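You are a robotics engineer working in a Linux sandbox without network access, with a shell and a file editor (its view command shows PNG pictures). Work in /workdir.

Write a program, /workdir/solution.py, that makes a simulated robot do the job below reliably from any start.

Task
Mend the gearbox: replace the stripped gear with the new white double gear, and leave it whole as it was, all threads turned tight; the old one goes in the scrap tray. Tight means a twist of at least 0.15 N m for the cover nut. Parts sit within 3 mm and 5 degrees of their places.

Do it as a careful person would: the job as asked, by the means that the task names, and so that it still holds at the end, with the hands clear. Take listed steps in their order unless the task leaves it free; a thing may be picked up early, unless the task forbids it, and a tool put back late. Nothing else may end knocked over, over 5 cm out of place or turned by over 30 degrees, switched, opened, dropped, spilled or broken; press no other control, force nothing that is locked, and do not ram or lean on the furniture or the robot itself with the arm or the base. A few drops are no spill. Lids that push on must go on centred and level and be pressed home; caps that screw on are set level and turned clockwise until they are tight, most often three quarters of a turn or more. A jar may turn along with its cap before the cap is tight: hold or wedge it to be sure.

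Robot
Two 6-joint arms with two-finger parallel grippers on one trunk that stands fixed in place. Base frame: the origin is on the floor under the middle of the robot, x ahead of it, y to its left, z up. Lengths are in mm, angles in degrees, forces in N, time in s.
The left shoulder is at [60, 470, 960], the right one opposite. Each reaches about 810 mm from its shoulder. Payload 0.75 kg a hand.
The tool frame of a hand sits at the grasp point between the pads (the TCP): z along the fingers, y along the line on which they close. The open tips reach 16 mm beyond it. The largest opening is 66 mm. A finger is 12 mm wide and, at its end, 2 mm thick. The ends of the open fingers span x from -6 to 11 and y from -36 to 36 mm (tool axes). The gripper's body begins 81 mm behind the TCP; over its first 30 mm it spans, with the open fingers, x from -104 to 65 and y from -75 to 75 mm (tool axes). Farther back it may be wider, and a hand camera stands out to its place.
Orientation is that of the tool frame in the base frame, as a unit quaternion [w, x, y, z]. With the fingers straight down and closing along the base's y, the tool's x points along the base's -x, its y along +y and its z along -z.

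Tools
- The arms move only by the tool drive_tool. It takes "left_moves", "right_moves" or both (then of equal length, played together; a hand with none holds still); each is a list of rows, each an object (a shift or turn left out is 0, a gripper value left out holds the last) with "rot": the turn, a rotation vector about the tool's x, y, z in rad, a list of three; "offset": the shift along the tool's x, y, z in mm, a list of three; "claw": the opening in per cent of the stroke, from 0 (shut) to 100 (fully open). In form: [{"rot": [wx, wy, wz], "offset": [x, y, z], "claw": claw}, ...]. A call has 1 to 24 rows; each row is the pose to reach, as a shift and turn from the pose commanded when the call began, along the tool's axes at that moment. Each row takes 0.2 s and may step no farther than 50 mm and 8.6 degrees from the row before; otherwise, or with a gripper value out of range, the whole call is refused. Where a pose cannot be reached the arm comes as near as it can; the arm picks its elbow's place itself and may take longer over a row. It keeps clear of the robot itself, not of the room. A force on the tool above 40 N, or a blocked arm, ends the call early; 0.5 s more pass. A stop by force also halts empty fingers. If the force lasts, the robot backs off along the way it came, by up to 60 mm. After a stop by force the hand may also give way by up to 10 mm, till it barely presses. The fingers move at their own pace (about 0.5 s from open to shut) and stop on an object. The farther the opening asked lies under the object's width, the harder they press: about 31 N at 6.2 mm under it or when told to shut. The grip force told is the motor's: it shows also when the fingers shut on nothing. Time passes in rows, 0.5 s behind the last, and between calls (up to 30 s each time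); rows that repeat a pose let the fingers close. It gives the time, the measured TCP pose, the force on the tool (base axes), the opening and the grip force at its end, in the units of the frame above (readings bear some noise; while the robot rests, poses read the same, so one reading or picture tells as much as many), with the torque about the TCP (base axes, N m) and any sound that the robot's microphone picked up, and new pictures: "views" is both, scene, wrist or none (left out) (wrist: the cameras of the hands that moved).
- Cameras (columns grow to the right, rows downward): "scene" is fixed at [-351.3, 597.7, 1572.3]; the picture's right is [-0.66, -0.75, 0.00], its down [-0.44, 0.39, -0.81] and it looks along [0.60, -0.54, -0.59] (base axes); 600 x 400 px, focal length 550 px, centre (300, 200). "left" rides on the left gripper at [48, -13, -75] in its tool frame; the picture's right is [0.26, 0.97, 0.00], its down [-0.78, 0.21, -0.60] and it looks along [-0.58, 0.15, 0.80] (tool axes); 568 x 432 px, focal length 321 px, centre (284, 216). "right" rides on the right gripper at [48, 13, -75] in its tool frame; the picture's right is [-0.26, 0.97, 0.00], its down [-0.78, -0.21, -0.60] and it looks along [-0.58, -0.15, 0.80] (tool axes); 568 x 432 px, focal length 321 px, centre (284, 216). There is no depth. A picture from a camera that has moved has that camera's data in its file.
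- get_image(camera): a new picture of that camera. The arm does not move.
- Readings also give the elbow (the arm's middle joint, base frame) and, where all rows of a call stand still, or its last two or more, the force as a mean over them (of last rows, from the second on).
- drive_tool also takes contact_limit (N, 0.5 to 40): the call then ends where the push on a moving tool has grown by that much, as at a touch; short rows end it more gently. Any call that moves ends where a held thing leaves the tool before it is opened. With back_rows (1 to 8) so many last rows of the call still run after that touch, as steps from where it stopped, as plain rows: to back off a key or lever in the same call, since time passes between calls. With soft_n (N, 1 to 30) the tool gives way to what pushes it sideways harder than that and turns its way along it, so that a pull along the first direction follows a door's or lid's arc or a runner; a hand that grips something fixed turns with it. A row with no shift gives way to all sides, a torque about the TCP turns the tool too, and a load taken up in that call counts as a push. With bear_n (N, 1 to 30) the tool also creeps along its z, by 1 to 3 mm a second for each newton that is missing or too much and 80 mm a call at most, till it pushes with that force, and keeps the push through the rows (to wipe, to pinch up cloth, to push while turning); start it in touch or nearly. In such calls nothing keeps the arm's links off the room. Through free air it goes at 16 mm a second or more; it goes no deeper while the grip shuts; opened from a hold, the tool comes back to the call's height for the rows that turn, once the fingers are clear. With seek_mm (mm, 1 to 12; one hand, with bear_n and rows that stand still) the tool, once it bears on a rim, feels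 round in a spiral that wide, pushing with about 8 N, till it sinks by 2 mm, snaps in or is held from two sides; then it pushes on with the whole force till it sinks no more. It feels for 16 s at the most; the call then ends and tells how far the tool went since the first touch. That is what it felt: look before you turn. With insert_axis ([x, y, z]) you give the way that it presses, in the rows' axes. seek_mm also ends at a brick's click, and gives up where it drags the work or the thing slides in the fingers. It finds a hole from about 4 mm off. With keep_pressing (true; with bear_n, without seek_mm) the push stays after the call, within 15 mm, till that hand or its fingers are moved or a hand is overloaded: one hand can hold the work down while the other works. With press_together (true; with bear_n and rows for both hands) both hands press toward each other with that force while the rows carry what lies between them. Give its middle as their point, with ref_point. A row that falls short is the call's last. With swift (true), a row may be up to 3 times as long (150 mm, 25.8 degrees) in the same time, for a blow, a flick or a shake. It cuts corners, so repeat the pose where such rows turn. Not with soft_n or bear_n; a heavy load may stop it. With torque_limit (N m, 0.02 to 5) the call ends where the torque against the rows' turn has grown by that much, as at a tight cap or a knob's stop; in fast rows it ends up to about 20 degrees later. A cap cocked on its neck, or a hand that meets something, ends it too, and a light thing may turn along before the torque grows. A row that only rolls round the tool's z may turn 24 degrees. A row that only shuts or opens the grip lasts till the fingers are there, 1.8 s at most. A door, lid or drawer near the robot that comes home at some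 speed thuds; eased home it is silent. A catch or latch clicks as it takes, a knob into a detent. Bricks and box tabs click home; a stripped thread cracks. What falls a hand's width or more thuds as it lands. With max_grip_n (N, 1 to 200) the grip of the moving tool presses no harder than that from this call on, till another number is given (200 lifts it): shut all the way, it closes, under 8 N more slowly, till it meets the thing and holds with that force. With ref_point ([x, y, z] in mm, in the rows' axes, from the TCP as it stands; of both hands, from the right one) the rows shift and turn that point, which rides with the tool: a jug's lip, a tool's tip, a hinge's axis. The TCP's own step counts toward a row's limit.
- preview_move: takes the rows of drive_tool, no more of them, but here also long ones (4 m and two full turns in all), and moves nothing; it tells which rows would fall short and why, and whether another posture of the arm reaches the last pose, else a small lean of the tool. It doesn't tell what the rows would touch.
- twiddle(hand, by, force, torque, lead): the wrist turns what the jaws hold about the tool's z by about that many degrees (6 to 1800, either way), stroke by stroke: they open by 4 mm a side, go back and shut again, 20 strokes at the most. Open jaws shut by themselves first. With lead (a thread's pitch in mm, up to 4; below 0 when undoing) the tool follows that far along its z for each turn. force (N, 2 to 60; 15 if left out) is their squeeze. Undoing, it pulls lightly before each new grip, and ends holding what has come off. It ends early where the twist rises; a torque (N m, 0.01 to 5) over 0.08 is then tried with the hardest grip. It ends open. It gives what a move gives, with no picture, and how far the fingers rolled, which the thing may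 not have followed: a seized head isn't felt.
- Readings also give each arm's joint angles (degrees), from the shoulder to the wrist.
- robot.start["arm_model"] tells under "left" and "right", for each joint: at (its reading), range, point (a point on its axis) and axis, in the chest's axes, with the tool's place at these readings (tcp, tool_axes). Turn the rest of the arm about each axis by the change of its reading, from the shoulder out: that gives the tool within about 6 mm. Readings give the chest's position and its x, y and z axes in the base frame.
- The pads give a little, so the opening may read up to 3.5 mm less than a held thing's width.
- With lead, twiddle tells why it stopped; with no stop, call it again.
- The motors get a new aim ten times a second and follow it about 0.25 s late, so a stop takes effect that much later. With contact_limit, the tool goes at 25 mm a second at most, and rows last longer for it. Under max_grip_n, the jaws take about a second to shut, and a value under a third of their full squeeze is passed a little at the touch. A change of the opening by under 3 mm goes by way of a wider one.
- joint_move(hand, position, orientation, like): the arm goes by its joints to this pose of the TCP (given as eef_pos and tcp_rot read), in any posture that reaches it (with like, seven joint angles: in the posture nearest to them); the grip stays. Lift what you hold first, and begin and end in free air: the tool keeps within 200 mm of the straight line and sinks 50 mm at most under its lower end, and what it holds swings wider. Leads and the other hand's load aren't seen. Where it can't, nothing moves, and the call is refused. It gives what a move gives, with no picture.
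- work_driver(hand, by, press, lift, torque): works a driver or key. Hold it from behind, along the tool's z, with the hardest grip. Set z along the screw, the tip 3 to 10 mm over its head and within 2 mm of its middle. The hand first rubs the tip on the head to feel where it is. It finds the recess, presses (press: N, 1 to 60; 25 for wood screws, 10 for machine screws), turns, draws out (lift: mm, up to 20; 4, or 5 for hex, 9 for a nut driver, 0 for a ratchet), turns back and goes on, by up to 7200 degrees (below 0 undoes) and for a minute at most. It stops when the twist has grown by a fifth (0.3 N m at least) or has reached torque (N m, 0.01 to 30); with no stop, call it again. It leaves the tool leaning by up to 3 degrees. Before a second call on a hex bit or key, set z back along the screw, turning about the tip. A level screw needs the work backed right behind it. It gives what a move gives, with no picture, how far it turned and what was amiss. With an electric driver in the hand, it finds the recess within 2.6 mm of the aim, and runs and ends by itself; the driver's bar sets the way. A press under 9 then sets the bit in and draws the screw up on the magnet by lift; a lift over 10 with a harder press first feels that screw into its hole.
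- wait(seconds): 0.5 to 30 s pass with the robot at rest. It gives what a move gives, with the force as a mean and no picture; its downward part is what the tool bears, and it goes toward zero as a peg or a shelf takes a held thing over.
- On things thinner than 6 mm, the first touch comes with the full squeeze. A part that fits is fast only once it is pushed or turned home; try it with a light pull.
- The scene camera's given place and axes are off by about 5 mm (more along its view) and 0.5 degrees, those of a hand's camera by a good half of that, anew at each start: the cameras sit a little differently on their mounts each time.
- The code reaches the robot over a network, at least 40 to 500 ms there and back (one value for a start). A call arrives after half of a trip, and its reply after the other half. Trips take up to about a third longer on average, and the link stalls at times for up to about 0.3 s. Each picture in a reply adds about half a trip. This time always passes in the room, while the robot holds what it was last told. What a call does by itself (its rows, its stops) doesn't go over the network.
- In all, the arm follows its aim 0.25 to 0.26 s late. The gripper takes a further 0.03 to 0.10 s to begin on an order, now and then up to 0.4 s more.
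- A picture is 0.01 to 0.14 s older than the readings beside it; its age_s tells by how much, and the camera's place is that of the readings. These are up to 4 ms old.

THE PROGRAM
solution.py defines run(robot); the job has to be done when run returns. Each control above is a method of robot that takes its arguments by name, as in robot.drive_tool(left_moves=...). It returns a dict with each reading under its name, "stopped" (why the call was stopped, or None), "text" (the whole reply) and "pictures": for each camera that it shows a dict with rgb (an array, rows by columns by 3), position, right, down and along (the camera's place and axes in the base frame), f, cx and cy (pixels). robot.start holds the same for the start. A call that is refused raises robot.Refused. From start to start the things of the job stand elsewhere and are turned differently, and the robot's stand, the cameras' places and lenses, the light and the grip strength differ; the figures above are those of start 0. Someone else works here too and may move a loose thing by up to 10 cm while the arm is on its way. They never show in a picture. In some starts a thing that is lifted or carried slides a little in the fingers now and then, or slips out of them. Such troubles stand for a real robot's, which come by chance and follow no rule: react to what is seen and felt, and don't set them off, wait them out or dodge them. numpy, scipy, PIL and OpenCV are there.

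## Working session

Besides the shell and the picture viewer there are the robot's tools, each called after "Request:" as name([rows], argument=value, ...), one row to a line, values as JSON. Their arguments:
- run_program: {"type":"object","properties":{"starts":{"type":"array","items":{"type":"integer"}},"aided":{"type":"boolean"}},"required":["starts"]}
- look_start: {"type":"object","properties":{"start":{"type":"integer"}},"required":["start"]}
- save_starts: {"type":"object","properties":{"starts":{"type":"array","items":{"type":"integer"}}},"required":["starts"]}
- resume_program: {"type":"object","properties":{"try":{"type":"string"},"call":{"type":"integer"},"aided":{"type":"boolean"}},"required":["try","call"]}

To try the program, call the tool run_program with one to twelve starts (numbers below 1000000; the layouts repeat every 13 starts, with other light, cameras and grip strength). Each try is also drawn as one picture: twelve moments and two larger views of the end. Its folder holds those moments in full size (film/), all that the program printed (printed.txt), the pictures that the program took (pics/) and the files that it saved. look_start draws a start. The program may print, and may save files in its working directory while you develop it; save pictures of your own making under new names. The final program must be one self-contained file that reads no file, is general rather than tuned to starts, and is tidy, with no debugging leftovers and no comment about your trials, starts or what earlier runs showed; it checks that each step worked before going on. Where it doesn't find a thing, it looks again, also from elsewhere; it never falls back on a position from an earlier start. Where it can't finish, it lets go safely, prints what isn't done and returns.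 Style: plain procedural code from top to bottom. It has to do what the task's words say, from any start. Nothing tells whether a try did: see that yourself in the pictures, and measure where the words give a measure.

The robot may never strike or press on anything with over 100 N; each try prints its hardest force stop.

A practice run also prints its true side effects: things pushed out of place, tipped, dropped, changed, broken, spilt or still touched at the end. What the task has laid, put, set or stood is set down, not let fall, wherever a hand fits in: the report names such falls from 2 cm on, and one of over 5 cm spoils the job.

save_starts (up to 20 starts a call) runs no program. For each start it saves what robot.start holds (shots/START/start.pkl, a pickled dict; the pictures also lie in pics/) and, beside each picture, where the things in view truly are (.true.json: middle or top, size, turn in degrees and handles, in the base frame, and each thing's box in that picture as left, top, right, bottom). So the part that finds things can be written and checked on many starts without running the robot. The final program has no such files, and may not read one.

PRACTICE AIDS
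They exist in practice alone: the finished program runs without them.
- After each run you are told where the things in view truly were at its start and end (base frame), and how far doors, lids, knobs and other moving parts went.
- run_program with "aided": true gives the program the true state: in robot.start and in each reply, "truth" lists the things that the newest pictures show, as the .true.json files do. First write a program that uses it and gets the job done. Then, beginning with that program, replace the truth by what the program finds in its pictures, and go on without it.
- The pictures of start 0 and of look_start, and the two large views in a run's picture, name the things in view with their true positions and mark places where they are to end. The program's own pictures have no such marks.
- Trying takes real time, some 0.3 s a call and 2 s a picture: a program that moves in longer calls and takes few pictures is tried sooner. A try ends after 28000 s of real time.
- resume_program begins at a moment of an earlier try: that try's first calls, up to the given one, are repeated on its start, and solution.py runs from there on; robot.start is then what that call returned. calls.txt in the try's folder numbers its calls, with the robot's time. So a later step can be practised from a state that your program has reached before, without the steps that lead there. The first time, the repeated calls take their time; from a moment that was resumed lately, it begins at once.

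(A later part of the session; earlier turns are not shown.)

View /workdir/pics/all_scene_0.png

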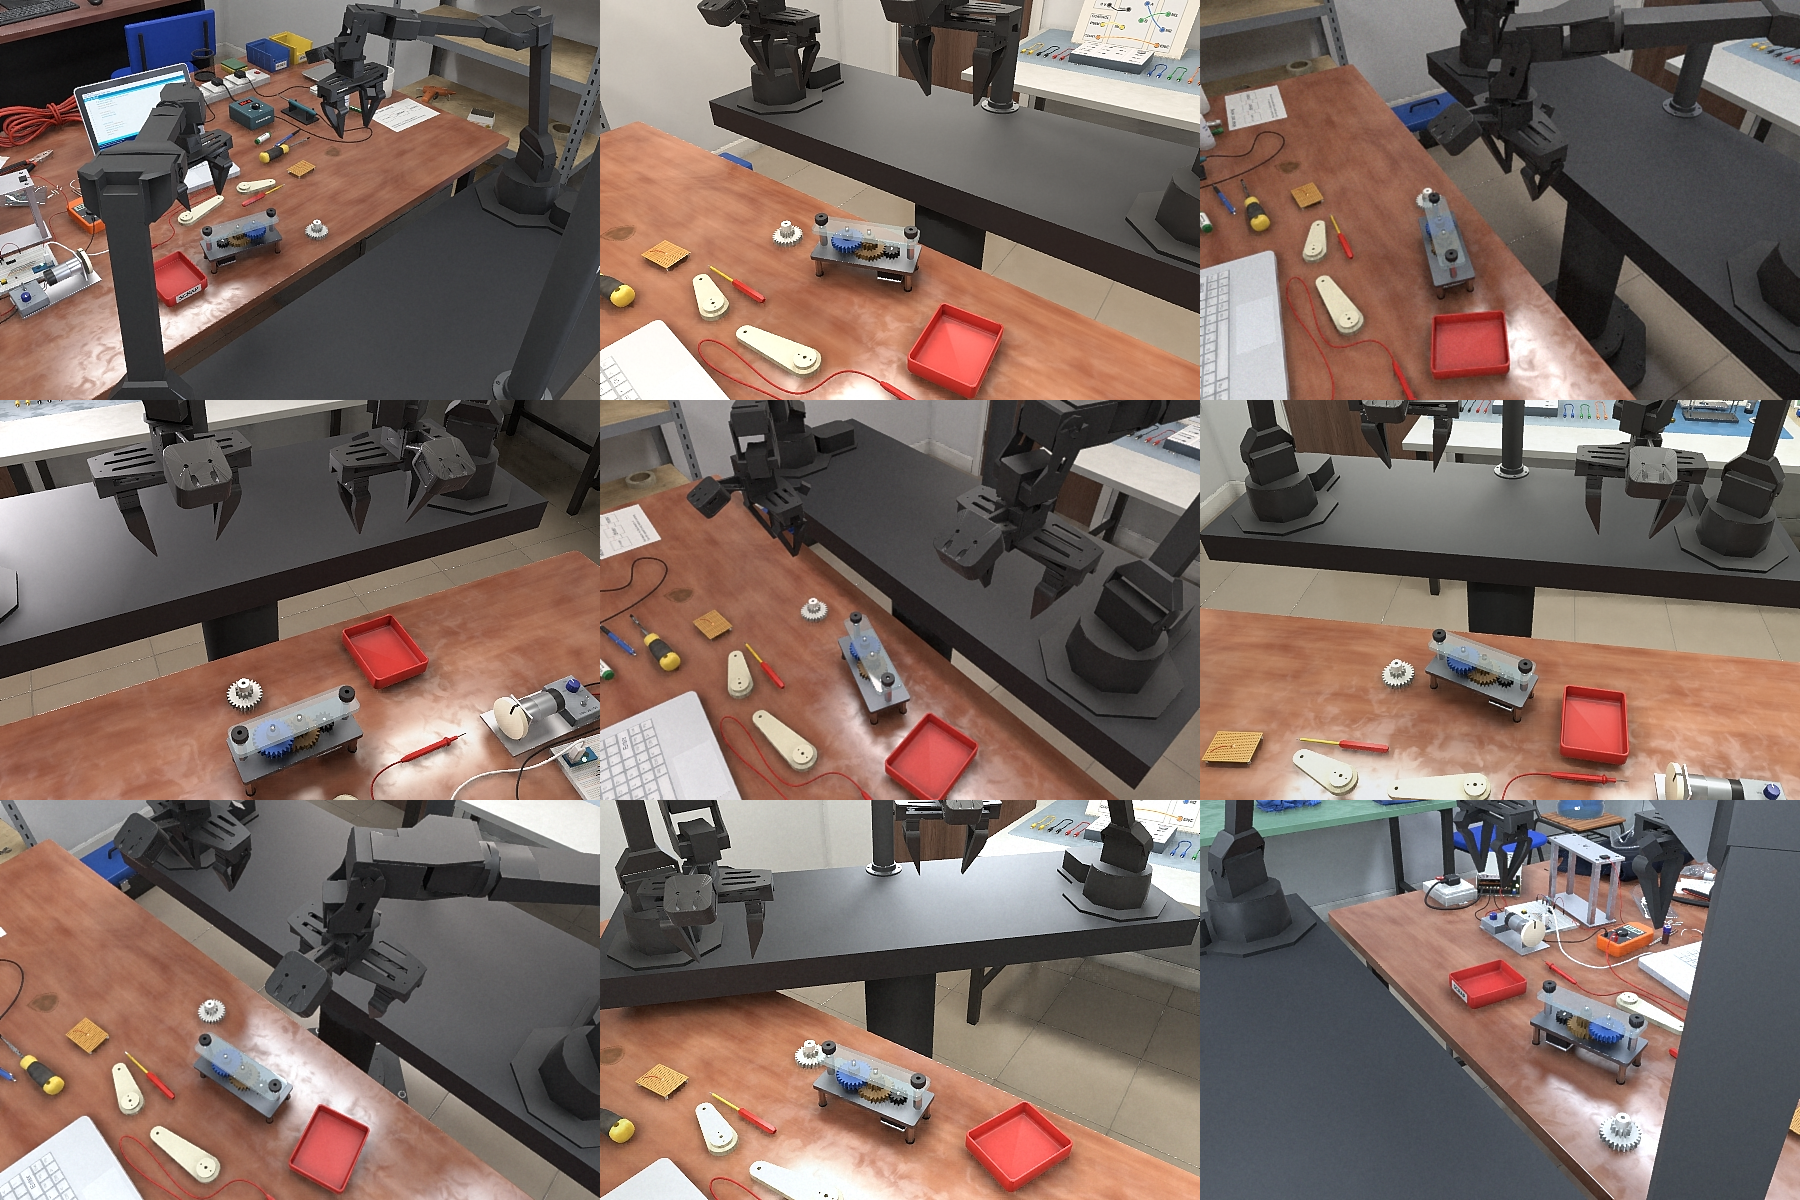

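View /workdir/pics/all_left_0.png

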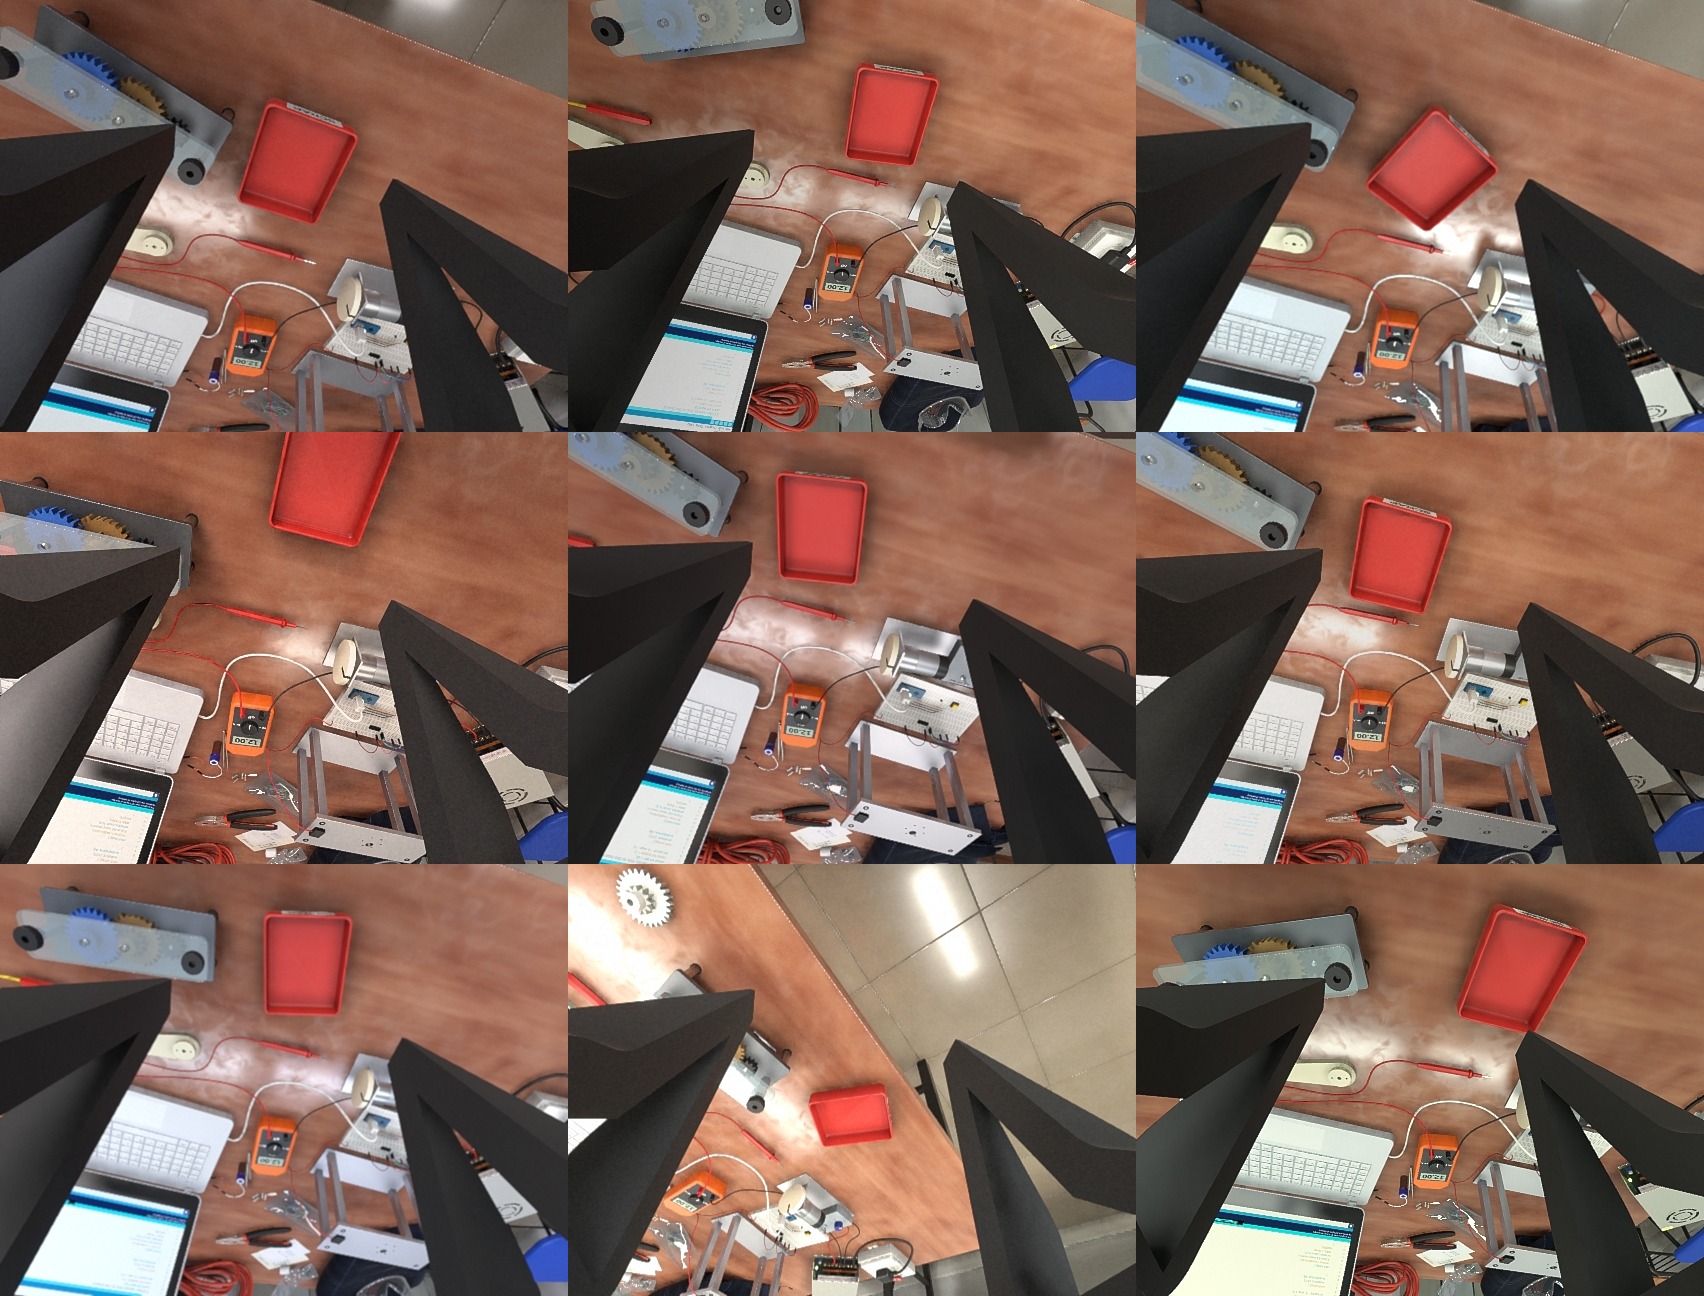

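View /workdir/pics/all_right_0.png

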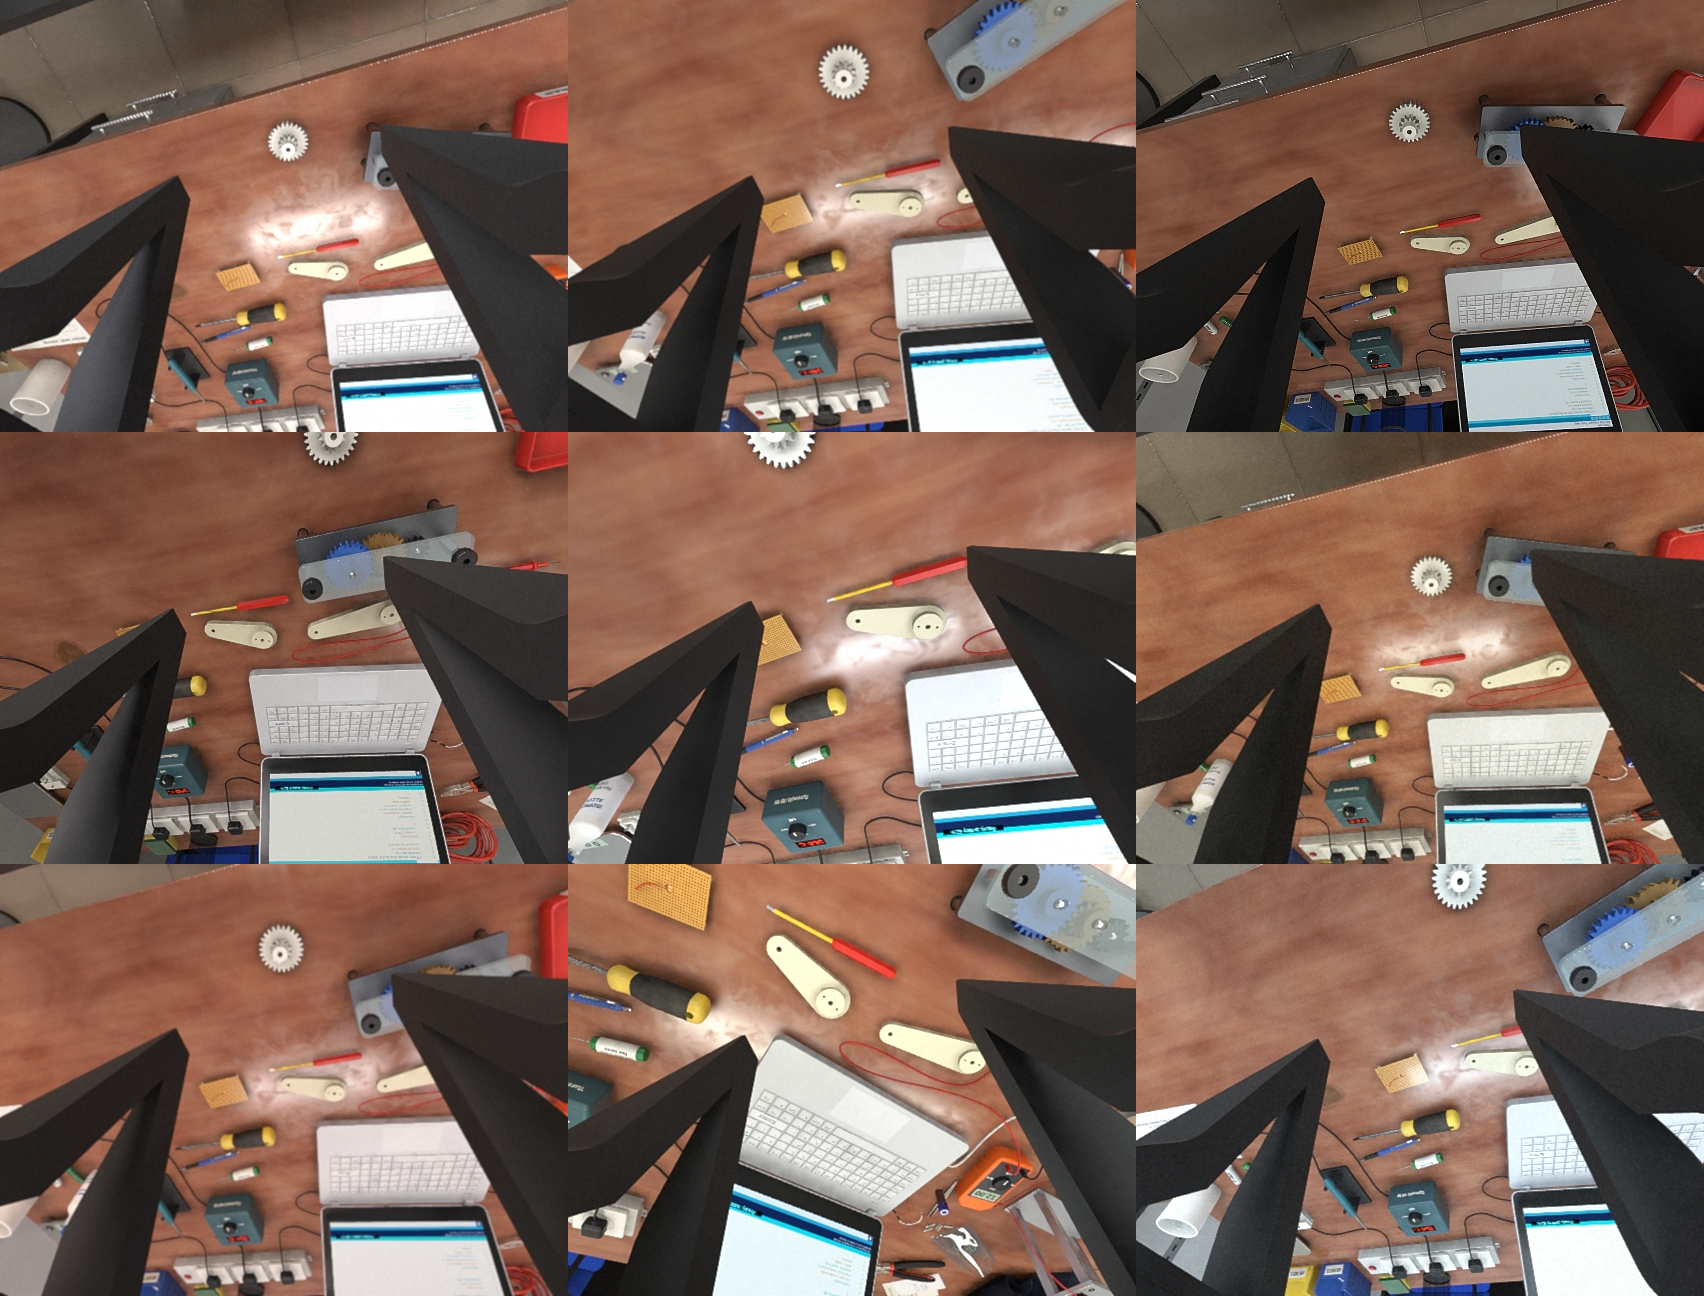

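```bash
mkdir -p /workdir/dev && cd /workdir && cat > dev/lib0.py <<'E'
import numpy as np, pickle, time, os
from scipy.spatial.transform import Rotation as Rot
np.set_printoptions(precision=2, suppress=True, linewidth=200)
DOWN = np.array([[-1.,0,0],[0,1,0],[0,0,-1]])
def rz(d): return Rot.from_euler('z', d, degrees=True).as_matrix()
def rv(v): return Rot.from_rotvec(v).as_matrix()
def log(R): return Rot.from_matrix(R).as_rotvec()
def pose(r, h):
    q = r[h+'_tcp_rot']
    return np.array(r[h+'_eef_pos'], float), Rot.from_quat([q[1],q[2],q[3],q[0]]).as_matrix()
S = {}
LOG = []
def begin(robot):
    S['robot'] = robot; S['r'] = robot.start
    for h in ('left','right'):
        S[h] = pose(robot.start, h)
def keep(tag, r):
    LOG.append((tag, r, {h: S[h] for h in ('left','right')}))
    S['r'] = r
def dump():
    pickle.dump(LOG, open('log.pkl','wb'))
def go(h, p, R, claw=None, step=25., hold=0, tag='go', **kw):
    p0, R0 = S[h]
    d = R0.T @ (np.array(p, float) - p0); w = log(R0.T @ R)
    n = int(max(1, np.ceil(np.linalg.norm(d)/step), np.ceil(np.degrees(np.linalg.norm(w))/8)))
    if n + hold > 24:
        go(h, p0 + R0 @ d/2, R0 @ rv(w/2), claw, step); return go(h, p, R, claw, step, hold, tag, **kw)
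    rows = [dict(offset=list(map(float, d*k/n)), rot=list(map(float, w*k/n))) for k in list(range(1, n+1)) + [n]*hold]
    if claw is not None:
        for row in rows: row['claw'] = claw
    r = S['robot'].drive_tool(**{h+'_moves': rows}, **kw)
    S[h] = (np.array(p, float), R)
    keep(tag, r)
    pm, Rm = pose(r, h)
    print(tag, h, 't', r['time_s'], 'cmd', np.array(p), 'err', pm - p, np.degrees(log(Rm @ R.T)), 'F', r[h+'_wrist_force'], 'w', r[h+'_width'], r[h+'_grasp_force'], r['stopped'])
    return r
def thing(name, r=None):
    r = r or S['robot'].start
    return [t for t in r['truth'] if t['name'] == name and 'centre' in t]
E
cat > dev/ex1.py <<'E'
def run(robot):
    begin(robot)
    print(os.getcwd(), os.listdir('.'), os.path.exists('/workdir/dev'))
    print(type(robot.start['truth']), str(robot.start['truth'])[:600])
    print([a for a in dir(robot) if not a.startswith('_')])
    fr = thing('gearbox frame')[0]; c = np.array(fr['centre']); yaw = fr['yaw'] + 90
    go('left', [250, 330, 1050], DOWN)
    h = 'right'
    R = rz(yaw) @ DOWN
    r = go(h, [c[0], c[1], 940], R, views='both'); print(r['text']); print(r['truth'])
    r = go(h, [c[0], c[1], 900], R, views='wrist')
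    r = go(h, [c[0], c[1], 860], R, views='wrist')
    R = rz(yaw+90) @ DOWN
    r = go(h, [c[0], c[1], 900], R, views='wrist')
    r = go(h, [c[0], c[1], 860], R, views='both')
    r = go(h, [c[0], c[1], 860], R, claw=50, hold=2, views='wrist')
    r = go(h, [c[0], c[1], 860], R, claw=0, hold=2, views='wrist')
    r = go(h, [c[0], c[1], 900], rz(yaw)@DOWN, claw=100, hold=2)
    # side view
    R = rz(yaw) @ rv([0, -np.radians(35), 0]) @ DOWN
    a = rz(yaw) @ np.array([1.,0,0])
    r = go(h, c - a*85 + [0,0,45], R, views='both')
    r = go(h, c - a*85 + [0,0,160], rz(yaw)@DOWN)
    g = np.array(thing('white double gear')[0]['centre'])
    r = go(h, g + [0,0,160], DOWN)
    r = go(h, g + [0,0,50], DOWN, views='wrist')
    r = go(h, g + [-50,0,30], rv([0, -np.radians(25), 0]) @ DOWN, views='wrist')
    dump()
E
cat dev/lib0.py dev/ex1.py > solution.py
```

```text
(no output)
```

Request:
run_program(starts=[0], aided=true)

```text
start 0: the program ran to its end; ended at 28 s after 14 calls; force stops 0; side effects: none; picture: runs/003_start0/film.png
truly, at the start (base frame, mm): gearbox frame middle [447.0, 52.0, 769.0], turned -106.0 degrees; pinion middle [459.0, 95.0, 772.0], turned -106.0 degrees; white double gear middle [389.0, -131.0, 737.0], turned 9.0 degrees; blue gear middle [439.0, 22.0, 789.0], turned -106.0 degrees; gearbox cover middle [447.0, 52.0, 806.0], turned -106.0 degrees; cover nut middle [468.0, 125.0, 817.0], turned -106.0 degrees; cover nut middle [427.0, -21.0, 817.0], turned -106.0 degrees; stripped gear middle [450.0, 58.0, 783.0], turned -106.0 degrees; scrap tray top [472.0, 218.0, 724.0], turned -92.0 degrees; scrap tray middle [472.0, 218.0, 734.0], turned -92.0 degrees; test probe middle [604.0, 240.0, 726.0], turned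 -90.0 degrees; printed wheel middle [622.0, 348.0, 760.0], turned to 0.0 degrees (shut 0.0, open 360.0); long link middle [647.0, 30.0, 728.0], turned -82.0 degrees; red meter lead middle [690.0, 85.0, 726.0]; motor test rig middle [622.0, 420.0, 751.0], turned -90.0 degrees; USB cable middle [712.0, 271.0, 735.0]
truly, at the end (base frame, mm): gearbox frame middle [447.0, 52.0, 769.0], turned -106.0 degrees; pinion middle [459.0, 95.0, 772.0], turned -106.0 degrees; white double gear middle [389.0, -131.0, 737.0], turned 9.0 degrees; blue gear middle [439.0, 22.0, 789.0], turned -106.0 degrees; gearbox cover middle [447.0, 52.0, 806.0], turned -106.0 degrees; cover nut middle [468.0, 125.0, 817.0], turned -106.0 degrees; cover nut middle [427.0, -21.0, 817.0], turned -106.0 degrees; stripped gear middle [450.0, 58.0, 783.0], turned -106.0 degrees; scrap tray top [472.0, 218.0, 724.0], turned -92.0 degrees; insulated screwdriver middle [594.0, -133.0, 726.0], turned 180.0 degrees; circuit board middle [620.0, -290.0, 726.0], turned -85.0 degrees; short link middle [639.0, -141.0, 728.0], turned -110.0 degrees; scrap tray middle [472.0, 218.0, 734.0], turned -92.0 degrees; long link middle [647.0, 30.0, 728.0], turned -82.0 degrees
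truly, parts that move: printed wheel turns from 0 (shut) to 360 (open) degrees: 0 at the start, 0 to 0 on the way, 0 at the end
], 'size': [55.0, 52.0, 35.0], 'yaw': -106.0, 'tilt': 0, 'foot_top_z': [766.0, 801.0]}, {'name': 'scrap tray', 'top': [472.0, 218.0, 724.0], 'size': [94.0, 114.0], 'yaw': -92.0}, {'name': 'insulated screwdriver', 'centre': [594.0, -133.0, 726.0], 'size': [11.0, 145.0, 13.0], 'yaw': 180.0, 'tilt': 30, 'foot_top_z': [717.0, 734.0]}, {'name': 'scrap tray', 'centre': [472.0, 218.0, 734.0], 'size': [100.0, 120.0, 28.0], 'yaw': -92.0, 'tilt': 0, 'foot_top_z': [720.0, 748.0]}, {'name': 'long link', 'centre': [647.0, 30.0, 728.0], 'size': [145.0, 44.0, 17.0], 'yaw': -82.0, 'tilt': 0, 'foot_top_z': [720.0, 737.0]}, {'name': 'short link', 'centre': [639.0, -141.0, 728.0], 'size': [110.0, 44.0, 17.0], 'yaw': -110.0, 'tilt': 0, 'foot_top_z': [720.0, 737.0]}, {'name': 'red meter lead', 'centre': [690.0, 85.0, 726.0], 'corners': [[758.0, 238.0, 762.0], [604.0, 185.0, 724.0], [694.0, -70.0, 721.0], [707.0, -71.0, 721.0]], 'top_z': 773.0}, {'name': 'test probe', 'centre': [604.0, 240.0, 726.0], 'size': [111.0, 14.0, 14.0], 'yaw': -90.0, 'tilt': 8, 'foot_top_z': [717.0, 736.0]}]
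go right t 5.9 cmd [447.  52. 900.] err [-72.9 -64.2  36.8] [-1.75  1.52  6.71] F [8.6, 13.6, 0.4] w 66.0 0.1 None
go right t 7.0 cmd [447.  52. 860.] err [-72.7 -64.   43.3] [-1.56  1.26  6.71] F [7.4, 11.2, 0.2] w 66.0 0.1 None
go right t 10.2 cmd [447.  52. 900.] err [-73.  -63.3  47.9] [-0.94  0.87  6.18] F [-3.6, -6.2, -2.8] w 66.0 0.1 None
go right t 11.3 cmd [447.  52. 860.] err [-73.6 -64.4  42.8] [-1.38  1.26  6.51] F [6.5, 11.1, 0.7] w 66.0 0.1 None
go right t 13.0 cmd [447.  52. 860.] err [-73.7 -64.2  41.1] [-1.24  1.08  6.51] F [7.5, 10.0, 0.1] w 32.8 0.0 None
go right t 14.5 cmd [447.  52. 860.] err [-73.9 -64.5  41.5] [-1.38  1.26  6.51] F [2.0, 2.5, -2.3] w 0.0 24.4 None
go right t 18.1 cmd [447.  52. 900.] err [-73.7 -63.8  43.9] [-1.14  0.97  6.82] F [-1.4, -3.3, -3.4] w 65.6 0.1 None
go right t 19.7 cmd [365.29  75.43 814.  ] err [-74.49 -71.23  57.2 ] [-0.19  0.34  6.06] F [0.0, 4.8, 1.0] w 65.6 0.1 None
go right t 21.7 cmd [365.29  75.43 929.  ] err [-76.79 -73.23  57.9 ] [-0.31 -0.54  6.48] F [-3.8, -8.2, -2.3] w 65.6 0.0 None
go right t 24.1 cmd [ 389. -131.  897.] err [-51.1 -66.5  50.6] [-0.69  1.03  6.77] F [5.5, 5.8, 0.4] w 65.6 0.1 None
go right t 25.8 cmd [ 389. -131.  787.] err [-50.7 -65.1  63.9] [ 0.69 -0.46  6.77] F [1.4, -0.1, 1.7] w 65.6 0.1 None
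go right t 27.4 cmd [ 339. -131.  767.] err [-51.  -75.8  52.3] [-0.62  0.85  5.97] F [2.1, 4.0, -2.5] w 65.6 0.1 None
```

```bash
cd /workdir; ls -R runs/003_start0 | head -80; cut -c1-400 runs/003_start0/printed.txt | head -40; cat runs/003_start0/calls.txt | cut -c1-300
```

```text
runs/003_start0:
calls.txt
film
film.png
log.pkl
pics
printed.txt
solution.py

runs/003_start0/film:
00_0s.png
01_5s.png
02_5s.png
03_10s.png
04_11s.png
05_11s.png
06_18s.png
07_18s.png
08_20s.png
09_26s.png
10_26s.png
11_28s.png

runs/003_start0/pics:
000_left.json
000_left.png
000_right.json
000_right.png
000_scene.json
000_scene.png
002_right.json
002_right.png
002_scene.json
002_scene.png
003_right.json
003_right.png
004_right.json
004_right.png
005_right.json
005_right.png
007_right.json
007_right.png
007_scene.json
007_scene.png
008_right.json
008_right.png
009_right.json
009_right.png
012_right.json
012_right.png
012_scene.json
012_scene.png
015_right.json
015_right.png
017_right.json
017_right.png
/workdir/runs/003_start0 ['.link', 'solution.py', 'printed.txt', 'pics'] True
<class 'list'> [{'name': 'gearbox frame', 'centre': [447.0, 52.0, 769.0], 'size': [176.0, 72.0, 98.0], 'yaw': -106.0, 'tilt': 0, 'foot_top_z': [720.0, 818.0]}, {'name': 'pinion', 'centre': [459.0, 95.0, 772.0], 'size': [28.0, 28.0, 12.0], 'yaw': -106.0, 'tilt': 0, 'foot_top_z': [766.0, 778.0]}, {'name': 'white double gear', 'centre': [389.0, -131.0, 737.0], 'size': [55.0, 56.0, 35.0], 'yaw': 9.0, 
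['Refused', 'start']
go left t 2.4 cmd [ 250  330 1050] err [ 0.8 -2.  -2. ] [ 0.   -0.11 -0.11] F [3.8, -3.7, 1.2] w 66.0 0.0 None
go right t 4.7 cmd [447.  52. 940.] err [-72.  -62.3  57.8] [0.13 0.1  6.94] F [-2.0, -3.7, -1.0] w 66.0 0.1 None
time_s: 4.7
left_eef_pos: [249.5, 328.8, 1047.5]
left_tcp_rot: [0.001, 0.001, 1.0, 0.0]
left_wrist_force: [3.9, -3.6, 1.6]
left_torque: [-0.08, -0.14, 0.05]
left_width: 66.0
left_grasp_force: 0.1
left_joint angles: [36.7, -23.2, 0.0, 115.5, 0.0, 87.7, 36.5]
left_elbow: [9.1, 508.0, 1259.1]
right_eef_pos: [375.0, -10.3, 997.8]
right_tcp_rot: [-0.001, 0.079, 0.997, 0.001]
right_wrist_force: [-2.0, -3.7, -1.0]
right_torque: [0.15, -0.06, 0.03]
right_width: 66.0
right_grasp_force: 0.1
right_joint angles: [55.5, 54.0, 0.0, 14.6, 0.2, 111.3, 64.7]
right_elbow: [217.0, -241.0, 1088.1]
right hand out of reach, approached as far as the arm can: row 7 (row 7: the arm is stretched; short by 14.0 mm and 1.0 degrees)
right joints allow a turn about the tool's z of: [110.0, -240.0]
chest position: [0.0, -0.0, 959.9]
chest axes: [[1.0, 0.0, 0.0], [0.0, 1.0, 0.0], [0.0, 0.0, 1.0]]
[{'name': 'gearbox frame', 'centre': [447.0, 52.0, 769.0], 'size': [176.0, 72.0, 98.0], 'yaw': -106.0, 'tilt': 0, 'foot_top_z': [720.0, 818.0]}, {'name': 'pinion', 'centre': [459.0, 95.0, 772.0], 'size': [28.0, 28.0, 12.0], 'yaw': -106.0, 'tilt': 0, 'foot_top_z': [766.0, 778.0]}, {'name': 'white double gear', 'centre': [389.0, -131.0, 737.0], 'size': [55.0, 56.0, 35.0], 'yaw': 9.0, 'tilt': 0, 'foo
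go right t 5.9 cmd [447.  52. 900.] err [-72.9 -64.2  36.8] [-1.75  1.52  6.71] F [8.6, 13.6, 0.4] w 66.0 0.1 None
go right t 7.0 cmd [447.  52. 860.] err [-72.7 -64.   43.3] [-1.56  1.26  6.71] F [7.4, 11.2, 0.2] w 66.0 0.1 None
go right t 10.2 cmd [447.  52. 900.] err [-73.  -63.3  47.9] [-0.94  0.87  6.18] F [-3.6, -6.2, -2.8] w 66.0 0.1 None
go right t 11.3 cmd [447.  52. 860.] err [-73.6 -64.4  42.8] [-1.38  1.26  6.51] F [6.5, 11.1, 0.7] w 66.0 0.1 None
go right t 13.0 cmd [447.  52. 860.] err [-73.7 -64.2  41.1] [-1.24  1.08  6.51] F [7.5, 10.0, 0.1] w 32.8 0.0 None
go right t 14.5 cmd [447.  52. 860.] err [-73.9 -64.5  41.5] [-1.38  1.26  6.51] F [2.0, 2.5, -2.3] w 0.0 24.4 None
go right t 18.1 cmd [447.  52. 900.] err [-73.7 -63.8  43.9] [-1.14  0.97  6.82] F [-1.4, -3.3, -3.4] w 65.6 0.1 None
go right t 19.7 cmd [365.29  75.43 814.  ] err [-74.49 -71.23  57.2 ] [-0.19  0.34  6.06] F [0.0, 4.8, 1.0] w 65.6 0.1 None
go right t 21.7 cmd [365.29  75.43 929.  ] err [-76.79 -73.23  57.9 ] [-0.31 -0.54  6.48] F [-3.8, -8.2, -2.3] w 65.6 0.0 None
go right t 24.1 cmd [ 389. -131.  897.] err [-51.1 -66.5  50.6] [-0.69  1.03  6.77] F [5.5, 5.8, 0.4] w 65.6 0.1 None
go right t 25.8 cmd [ 389. -131.  787.] err [-50.7 -65.1  63.9] [ 0.69 -0.46  6.77] F [1.4, -0.1, 1.7] w 65.6 0.1 None
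go right t 27.4 cmd [ 339. -131.  767.] err [-51.  -75.8  52.3] [-0.62  0.85  5.97] F [2.1, 4.0, -2.5] w 65.6 0.1 None
1 2.4 s drive_tool
2 4.7 s drive_tool
3 5.9 s drive_tool
4 7.0 s drive_tool
5 10.2 s drive_tool
6 11.3 s drive_tool
7 13.0 s drive_tool
8 14.5 s drive_tool
9 18.1 s drive_tool
10 19.7 s drive_tool
11 21.7 s drive_tool
12 24.1 s drive_tool
13 25.8 s drive_tool
14 27.4 s drive_tool
```

View /workdir/runs/003_start0/film.png

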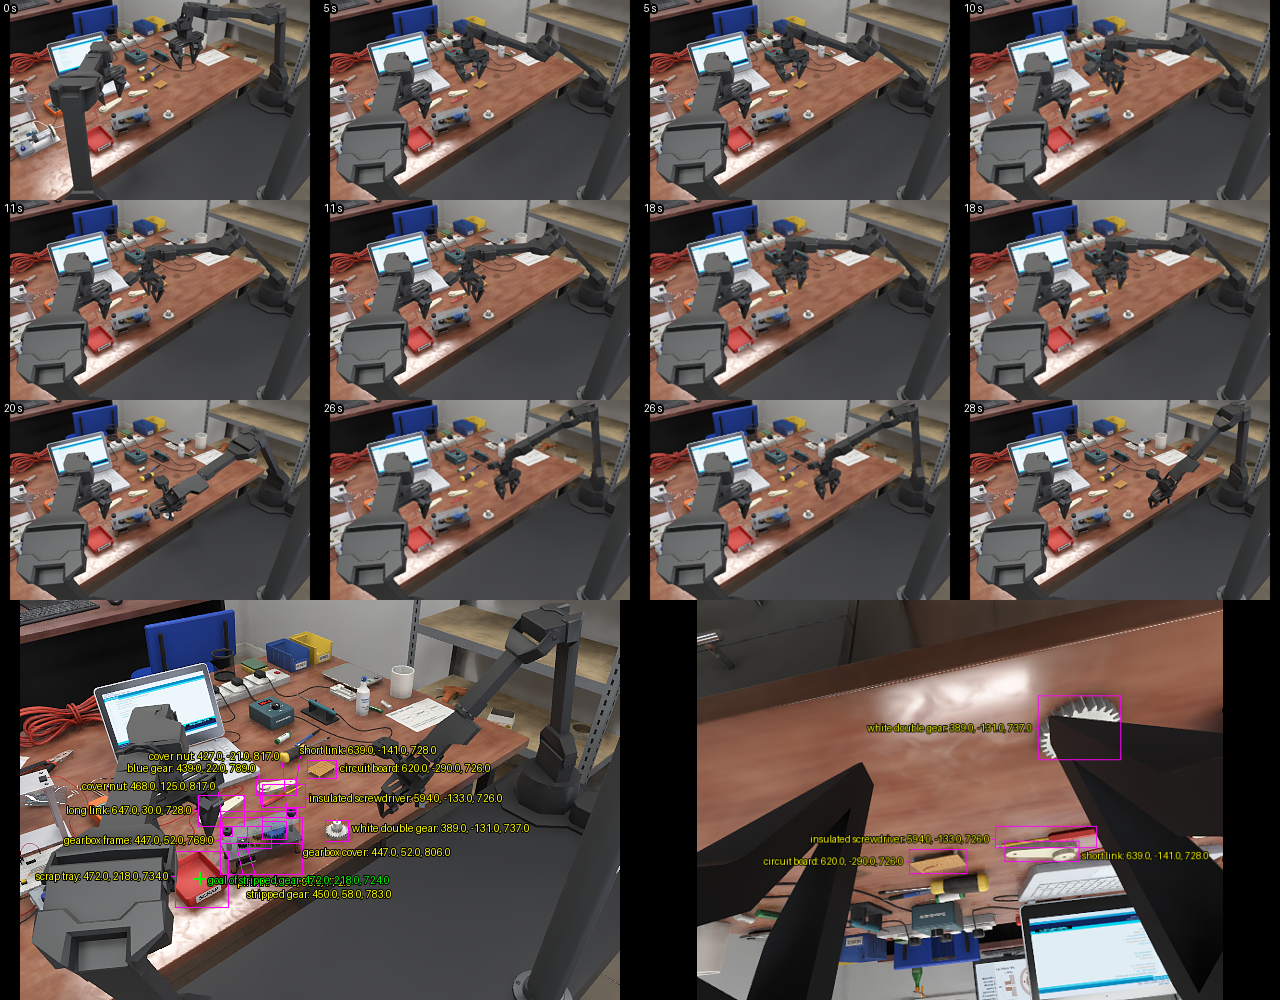

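```bash
cd /workdir; cat > dev/ex2.py <<'E'
def run(robot):
    begin(robot)
    fr = thing('gearbox frame')[0]; c = np.array(fr['centre']); yaw = fr['yaw'] + 90
    h = 'left'
    print(robot.preview_move(left_moves=[dict(offset=[0,0,10])]))
    go('right', [250, -250, 1000], DOWN)
    R = rz(yaw) @ DOWN
    a = rz(yaw) @ np.array([1.,0,0]); b = rz(yaw) @ np.array([0,1.,0])
    r = go(h, [c[0], c[1], 940], R, views='wrist')
    r = go(h, [c[0], c[1], 900], R, views='wrist')
    r = go(h, [c[0], c[1], 860], R, views='wrist')
    R = rz(yaw-90) @ DOWN
    r = go(h, [c[0], c[1], 900], R, views='wrist')
    r = go(h, [c[0], c[1], 860], R, views='both')
    r = go(h, [c[0], c[1], 860], R, claw=50, hold=2, views='wrist')
    r = go(h, [c[0], c[1], 860], R, claw=0, hold=2, views='wrist')
    r = go(h, [c[0], c[1], 900], rz(yaw)@DOWN, claw=100, hold=2)
    # side view
    R = rz(yaw) @ rv([0, -np.radians(35), 0]) @ DOWN
    r = go(h, c - a*75 + [0,0,130], R)
    r = go(h, c - a*75 + [0,0,30], R, views='both')
    r = go(h, c - a*75 + [0,0,130], R)
    r = go(h, c - a*75 + [0,0,160], rz(yaw)@DOWN)
    h = 'right'
    go('left', [250, 330, 1000], DOWN)
    g = np.array(thing('white double gear')[0]['centre'])
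    r = go(h, g + [0,0,160], DOWN)
    r = go(h, g + [0,0,55], DOWN, views='wrist')
    r = go(h, g + [-40,0,30], rv([0, -np.radians(25), 0]) @ DOWN, views='wrist')
    dump()
E
cat dev/lib0.py dev/ex2.py > solution.py
cat > dev/mont.py <<'E'
import sys
from PIL import Image
# usage: mont.py out cols scale files...
out, cols, sc = sys.argv[1], int(sys.argv[2]), float(sys.argv[3])
from PIL import ImageDraw
ims=[]
for f in sys.argv[4:]:
    im=Image.open(f).convert('RGB'); im=im.resize((int(im.width*sc),int(im.height*sc)),Image.LANCZOS)
    ImageDraw.Draw(im).text((3,3),f.split('/')[-1],fill=(255,255,0)); ims.append(im)
w=max(i.width for i in ims);h=max(i.height for i in ims)
M=Image.new('RGB',(w*cols,h*((len(ims)+cols-1)//cols)))
for k,i in enumerate(ims): M.paste(i,(k%cols*w,k//cols*h))
M.save(out)
E
```

```text
(no output)
```

Request:
run_program(starts=[4], aided=true)

```text
start 4: the program ran to its end; ended at 32 s after 18 calls; force stops 0; side effects: none; picture: runs/004_start4/film.png
truly, at the start (base frame, mm): gearbox frame middle [313.0, 184.0, 769.0], turned -108.0 degrees; pinion middle [327.0, 226.0, 772.0], turned -108.0 degrees; white double gear middle [291.0, -39.0, 737.0], turned 156.0 degrees; blue gear middle [303.0, 153.0, 789.0], turned -108.0 degrees; gearbox cover middle [313.0, 184.0, 806.0], turned -108.0 degrees; cover nut middle [336.0, 256.0, 817.0], turned -108.0 degrees; cover nut middle [290.0, 111.0, 817.0], turned -108.0 degrees; stripped gear middle [316.0, 189.0, 783.0], turned -108.0 degrees; scrap tray top [342.0, 367.0, 724.0], turned -80.0 degrees; insulated screwdriver middle [444.0, 17.0, 726.0], turned 180.0 degrees; short link middle [489.0, 9.0, 728.0], turned -110.0 degrees; circuit board middle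 [470.0, -140.0, 726.0], turned -85.0 degrees; long link middle [497.0, 180.0, 728.0], turned -82.0 degrees; scrap tray middle [342.0, 367.0, 734.0], turned -80.0 degrees; cross screwdriver middle [580.0, -180.0, 735.0], turned -86.0 degrees; printed wheel middle [472.0, 498.0, 760.0], turned to 0.0 degrees (shut 0.0, open 360.0)
truly, at the end (base frame, mm): gearbox frame middle [313.0, 184.0, 769.0], turned -108.0 degrees; pinion middle [327.0, 226.0, 772.0], turned -108.0 degrees; white double gear middle [291.0, -39.0, 737.0], turned 156.0 degrees; blue gear middle [303.0, 153.0, 789.0], turned -108.0 degrees; gearbox cover middle [313.0, 184.0, 806.0], turned -108.0 degrees; cover nut middle [336.0, 256.0, 817.0], turned -108.0 degrees; cover nut middle [290.0, 111.0, 817.0], turned -108.0 degrees; stripped gear middle [316.0, 189.0, 783.0], turned -108.0 degrees; scrap tray top [342.0, 367.0, 724.0], turned -80.0 degrees; insulated screwdriver middle [444.0, 17.0, 726.0], turned 180.0 degrees; circuit board middle [470.0, -140.0, 726.0], turned -85.0 degrees; short link middle [489.0, 9.0, 728.0], turned -110.0 degrees; scrap tray middle [342.0, 367.0, 734.0], turned -80.0 degrees; long link middle [497.0, 180.0, 728.0], turned -82.0 degrees; cross screwdriver middle [580.0, -180.0, 735.0], turned -86.0 degrees; test probe middle [454.0, 390.0, 726.0], turned -90.0 degrees
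truly, parts that move: printed wheel turns from 0 (shut) to 360 (open) degrees: 0 at the start, 0 to 0 on the way, 0 at the end
aw': -82.0, 'tilt': 0, 'foot_top_z': [720.0, 737.0]}, {'name': 'scrap tray', 'centre': [342.0, 367.0, 734.0], 'size': [100.0, 120.0, 28.0], 'yaw': -80.0, 'tilt': 0, 'foot_top_z': [720.0, 748.0]}, {'name': 'cross screwdriver', 'centre': [580.0, -180.0, 735.0], 'size': [204.0, 34.0, 31.0], 'yaw': -86.0, 'tilt': 0, 'foot_top_z': [720.0, 751.0], 'handles': [[576.0, -124.0, 735.0]]}, {'name': 'printed wheel', 'centre': [472.0, 498.0, 760.0], 'moves': 'turns', 'axis': [0.0, -1.0, 0.0], 'pivot': [472.0, 500.0, 760.0], 'now': 0.0, 'shut_open': [0.0, 360.0]}], 'pictures': {}}
go right t 3.0 cmd [ 250 -250 1000] err [ 2.7  3.1 -0.9] [0.34 0.   0.11] F [3.5, 4.9, 1.4] w 66.0 0.0 None
go left t 5.8 cmd [313. 184. 940.] err [-0.4  4.2  0.3] [0.75 0.35 0.17] F [-3.2, 5.1, -1.0] w 66.0 0.1 None
go left t 6.7 cmd [313. 184. 900.] err [ 4.4 -1.8  3.9] [ 0.08 -0.24  0.17] F [0.9, -0.8, 2.6] w 66.0 0.2 None
go left t 7.7 cmd [313. 184. 860.] err [ 3.9 -0.9  4.6] [-0.05 -0.34  0.05] F [1.0, -0.9, 2.5] w 66.0 0.1 None
go left t 10.7 cmd [313. 184. 900.] err [ -0.5   4.3 -13.3] [1.62 0.89 0.5 ] F [-0.3, 1.1, -3.6] w 66.0 0.1 None
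go left t 11.7 cmd [313. 184. 860.] err [2.8 0.4 3.9] [-0.1  -0.64  0.18] F [0.6, -1.1, 2.4] w 66.0 0.0 None
go left t 13.1 cmd [313. 184. 860.] err [2.4 0.8 1.2] [ 0.08 -0.51  0.18] F [-1.3, 2.2, 0.2] w 33.0 0.0 None
go left t 14.5 cmd [313. 184. 860.] err [2.1 0.8 1. ] [ 0.18 -0.44  0.18] F [0.8, -0.5, 2.5] w 0.0 18.0 None
go left t 17.9 cmd [313. 184. 900.] err [ -1.    2.9 -12.8] [ 1.56  1.03 -0.42] F [0.0, 0.1, -4.8] w 66.0 0.1 None
go left t 19.4 cmd [241.67 207.18 899.  ] err [ 3.83  1.12 -4.5 ] [1.2  0.32 0.63] F [1.7, -5.3, -1.3] w 66.0 0.2 None
go left t 21.0 cmd [241.67 207.18 799.  ] err [ 4.83 -1.28 15.1 ] [-0.13 -0.82  0.38] F [0.5, -1.8, 2.5] w 66.0 0.0 None
go left t 22.7 cmd [241.67 207.18 899.  ] err [0.23 4.22 2.4 ] [ 1.75 -0.05 -0.16] F [1.0, 0.8, -4.5] w 66.0 0.0 None
go left t 24.2 cmd [241.67 207.18 929.  ] err [ 0.23  2.22 10.1 ] [ 0.01 -0.7  -0.3 ] F [-2.6, 4.0, -0.9] w 66.0 0.1 None
go left t 26.0 cmd [ 250  330 1000] err [ 4.  -2.1  8.6] [ 0.46  0.   -0.23] F [3.9, -3.3, 1.1] w 66.0 0.0 None
go right t 28.5 cmd [291. -39. 897.] err [ 0.1 -2.6  5.6] [ 0.57 -0.34  0.  ] F [-3.5, -6.4, -1.6] w 66.0 0.1 None
go right t 30.1 cmd [291. -39. 792.] err [ 2.2  4.4 10.4] [ 1.03 -0.57  0.  ] F [0.9, 1.4, 1.3] w 66.0 0.0 None
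go right t 31.5 cmd [251. -39. 767.] err [ 9.3 -2.5 -2.1] [-0.92  5.19 -0.09] F [3.6, 7.3, -3.8] w 66.0 0.1 None
```

```bash
cd /workdir; head -c 900 runs/004_start4/printed.txt; echo; ls runs/004_start4/pics/*.png; cd runs/004_start4/pics; python3 /workdir/dev/mont.py /workdir/pics/m.png 3 1.15 $(ls 0*_left.png | tail -n +2) $(ls 0*_right.png | tail -n +2)
```

```text
{'stopped': None, 'text': 'every row is in reach', 'every row is in reach': '', 'truth': [{'name': 'gearbox frame', 'centre': [313.0, 184.0, 769.0], 'size': [176.0, 72.0, 98.0], 'yaw': -108.0, 'tilt': 0, 'foot_top_z': [720.0, 818.0]}, {'name': 'pinion', 'centre': [327.0, 226.0, 772.0], 'size': [28.0, 28.0, 12.0], 'yaw': -108.0, 'tilt': 0, 'foot_top_z': [766.0, 778.0]}, {'name': 'white double gear', 'centre': [291.0, -39.0, 737.0], 'size': [55.0, 56.0, 35.0], 'yaw': 156.0, 'tilt': 0, 'foot_top_z': [720.0, 755.0]}, {'name': 'blue gear', 'centre': [303.0, 153.0, 789.0], 'size': [55.0, 56.0, 24.0], 'yaw': -108.0, 'tilt': 0, 'foot_top_z': [777.0, 801.0]}, {'name': 'gearbox cover', 'centre': [313.0, 184.0, 806.0], 'size': [176.0, 44.0, 8.0], 'yaw': -108.0, 'tilt': 0, 'foot_top_z': [802.0, 810.0]}, {'name': 'cover nut', 'centre': [336.0, 256.0, 817.0], 'size': [22.0, 22.0, 14.0], 'yaw': -108.0,
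runs/004_start4/pics/000_left.png
runs/004_start4/pics/000_right.png
runs/004_start4/pics/000_scene.png
runs/004_start4/pics/003_left.png
runs/004_start4/pics/005_left.png
runs/004_start4/pics/006_left.png
runs/004_start4/pics/007_left.png
runs/004_start4/pics/008_left.png
runs/004_start4/pics/008_scene.png
runs/004_start4/pics/009_left.png
runs/004_start4/pics/010_left.png
runs/004_start4/pics/014_left.png
runs/004_start4/pics/014_scene.png
runs/004_start4/pics/020_right.png
runs/004_start4/pics/021_right.png
```

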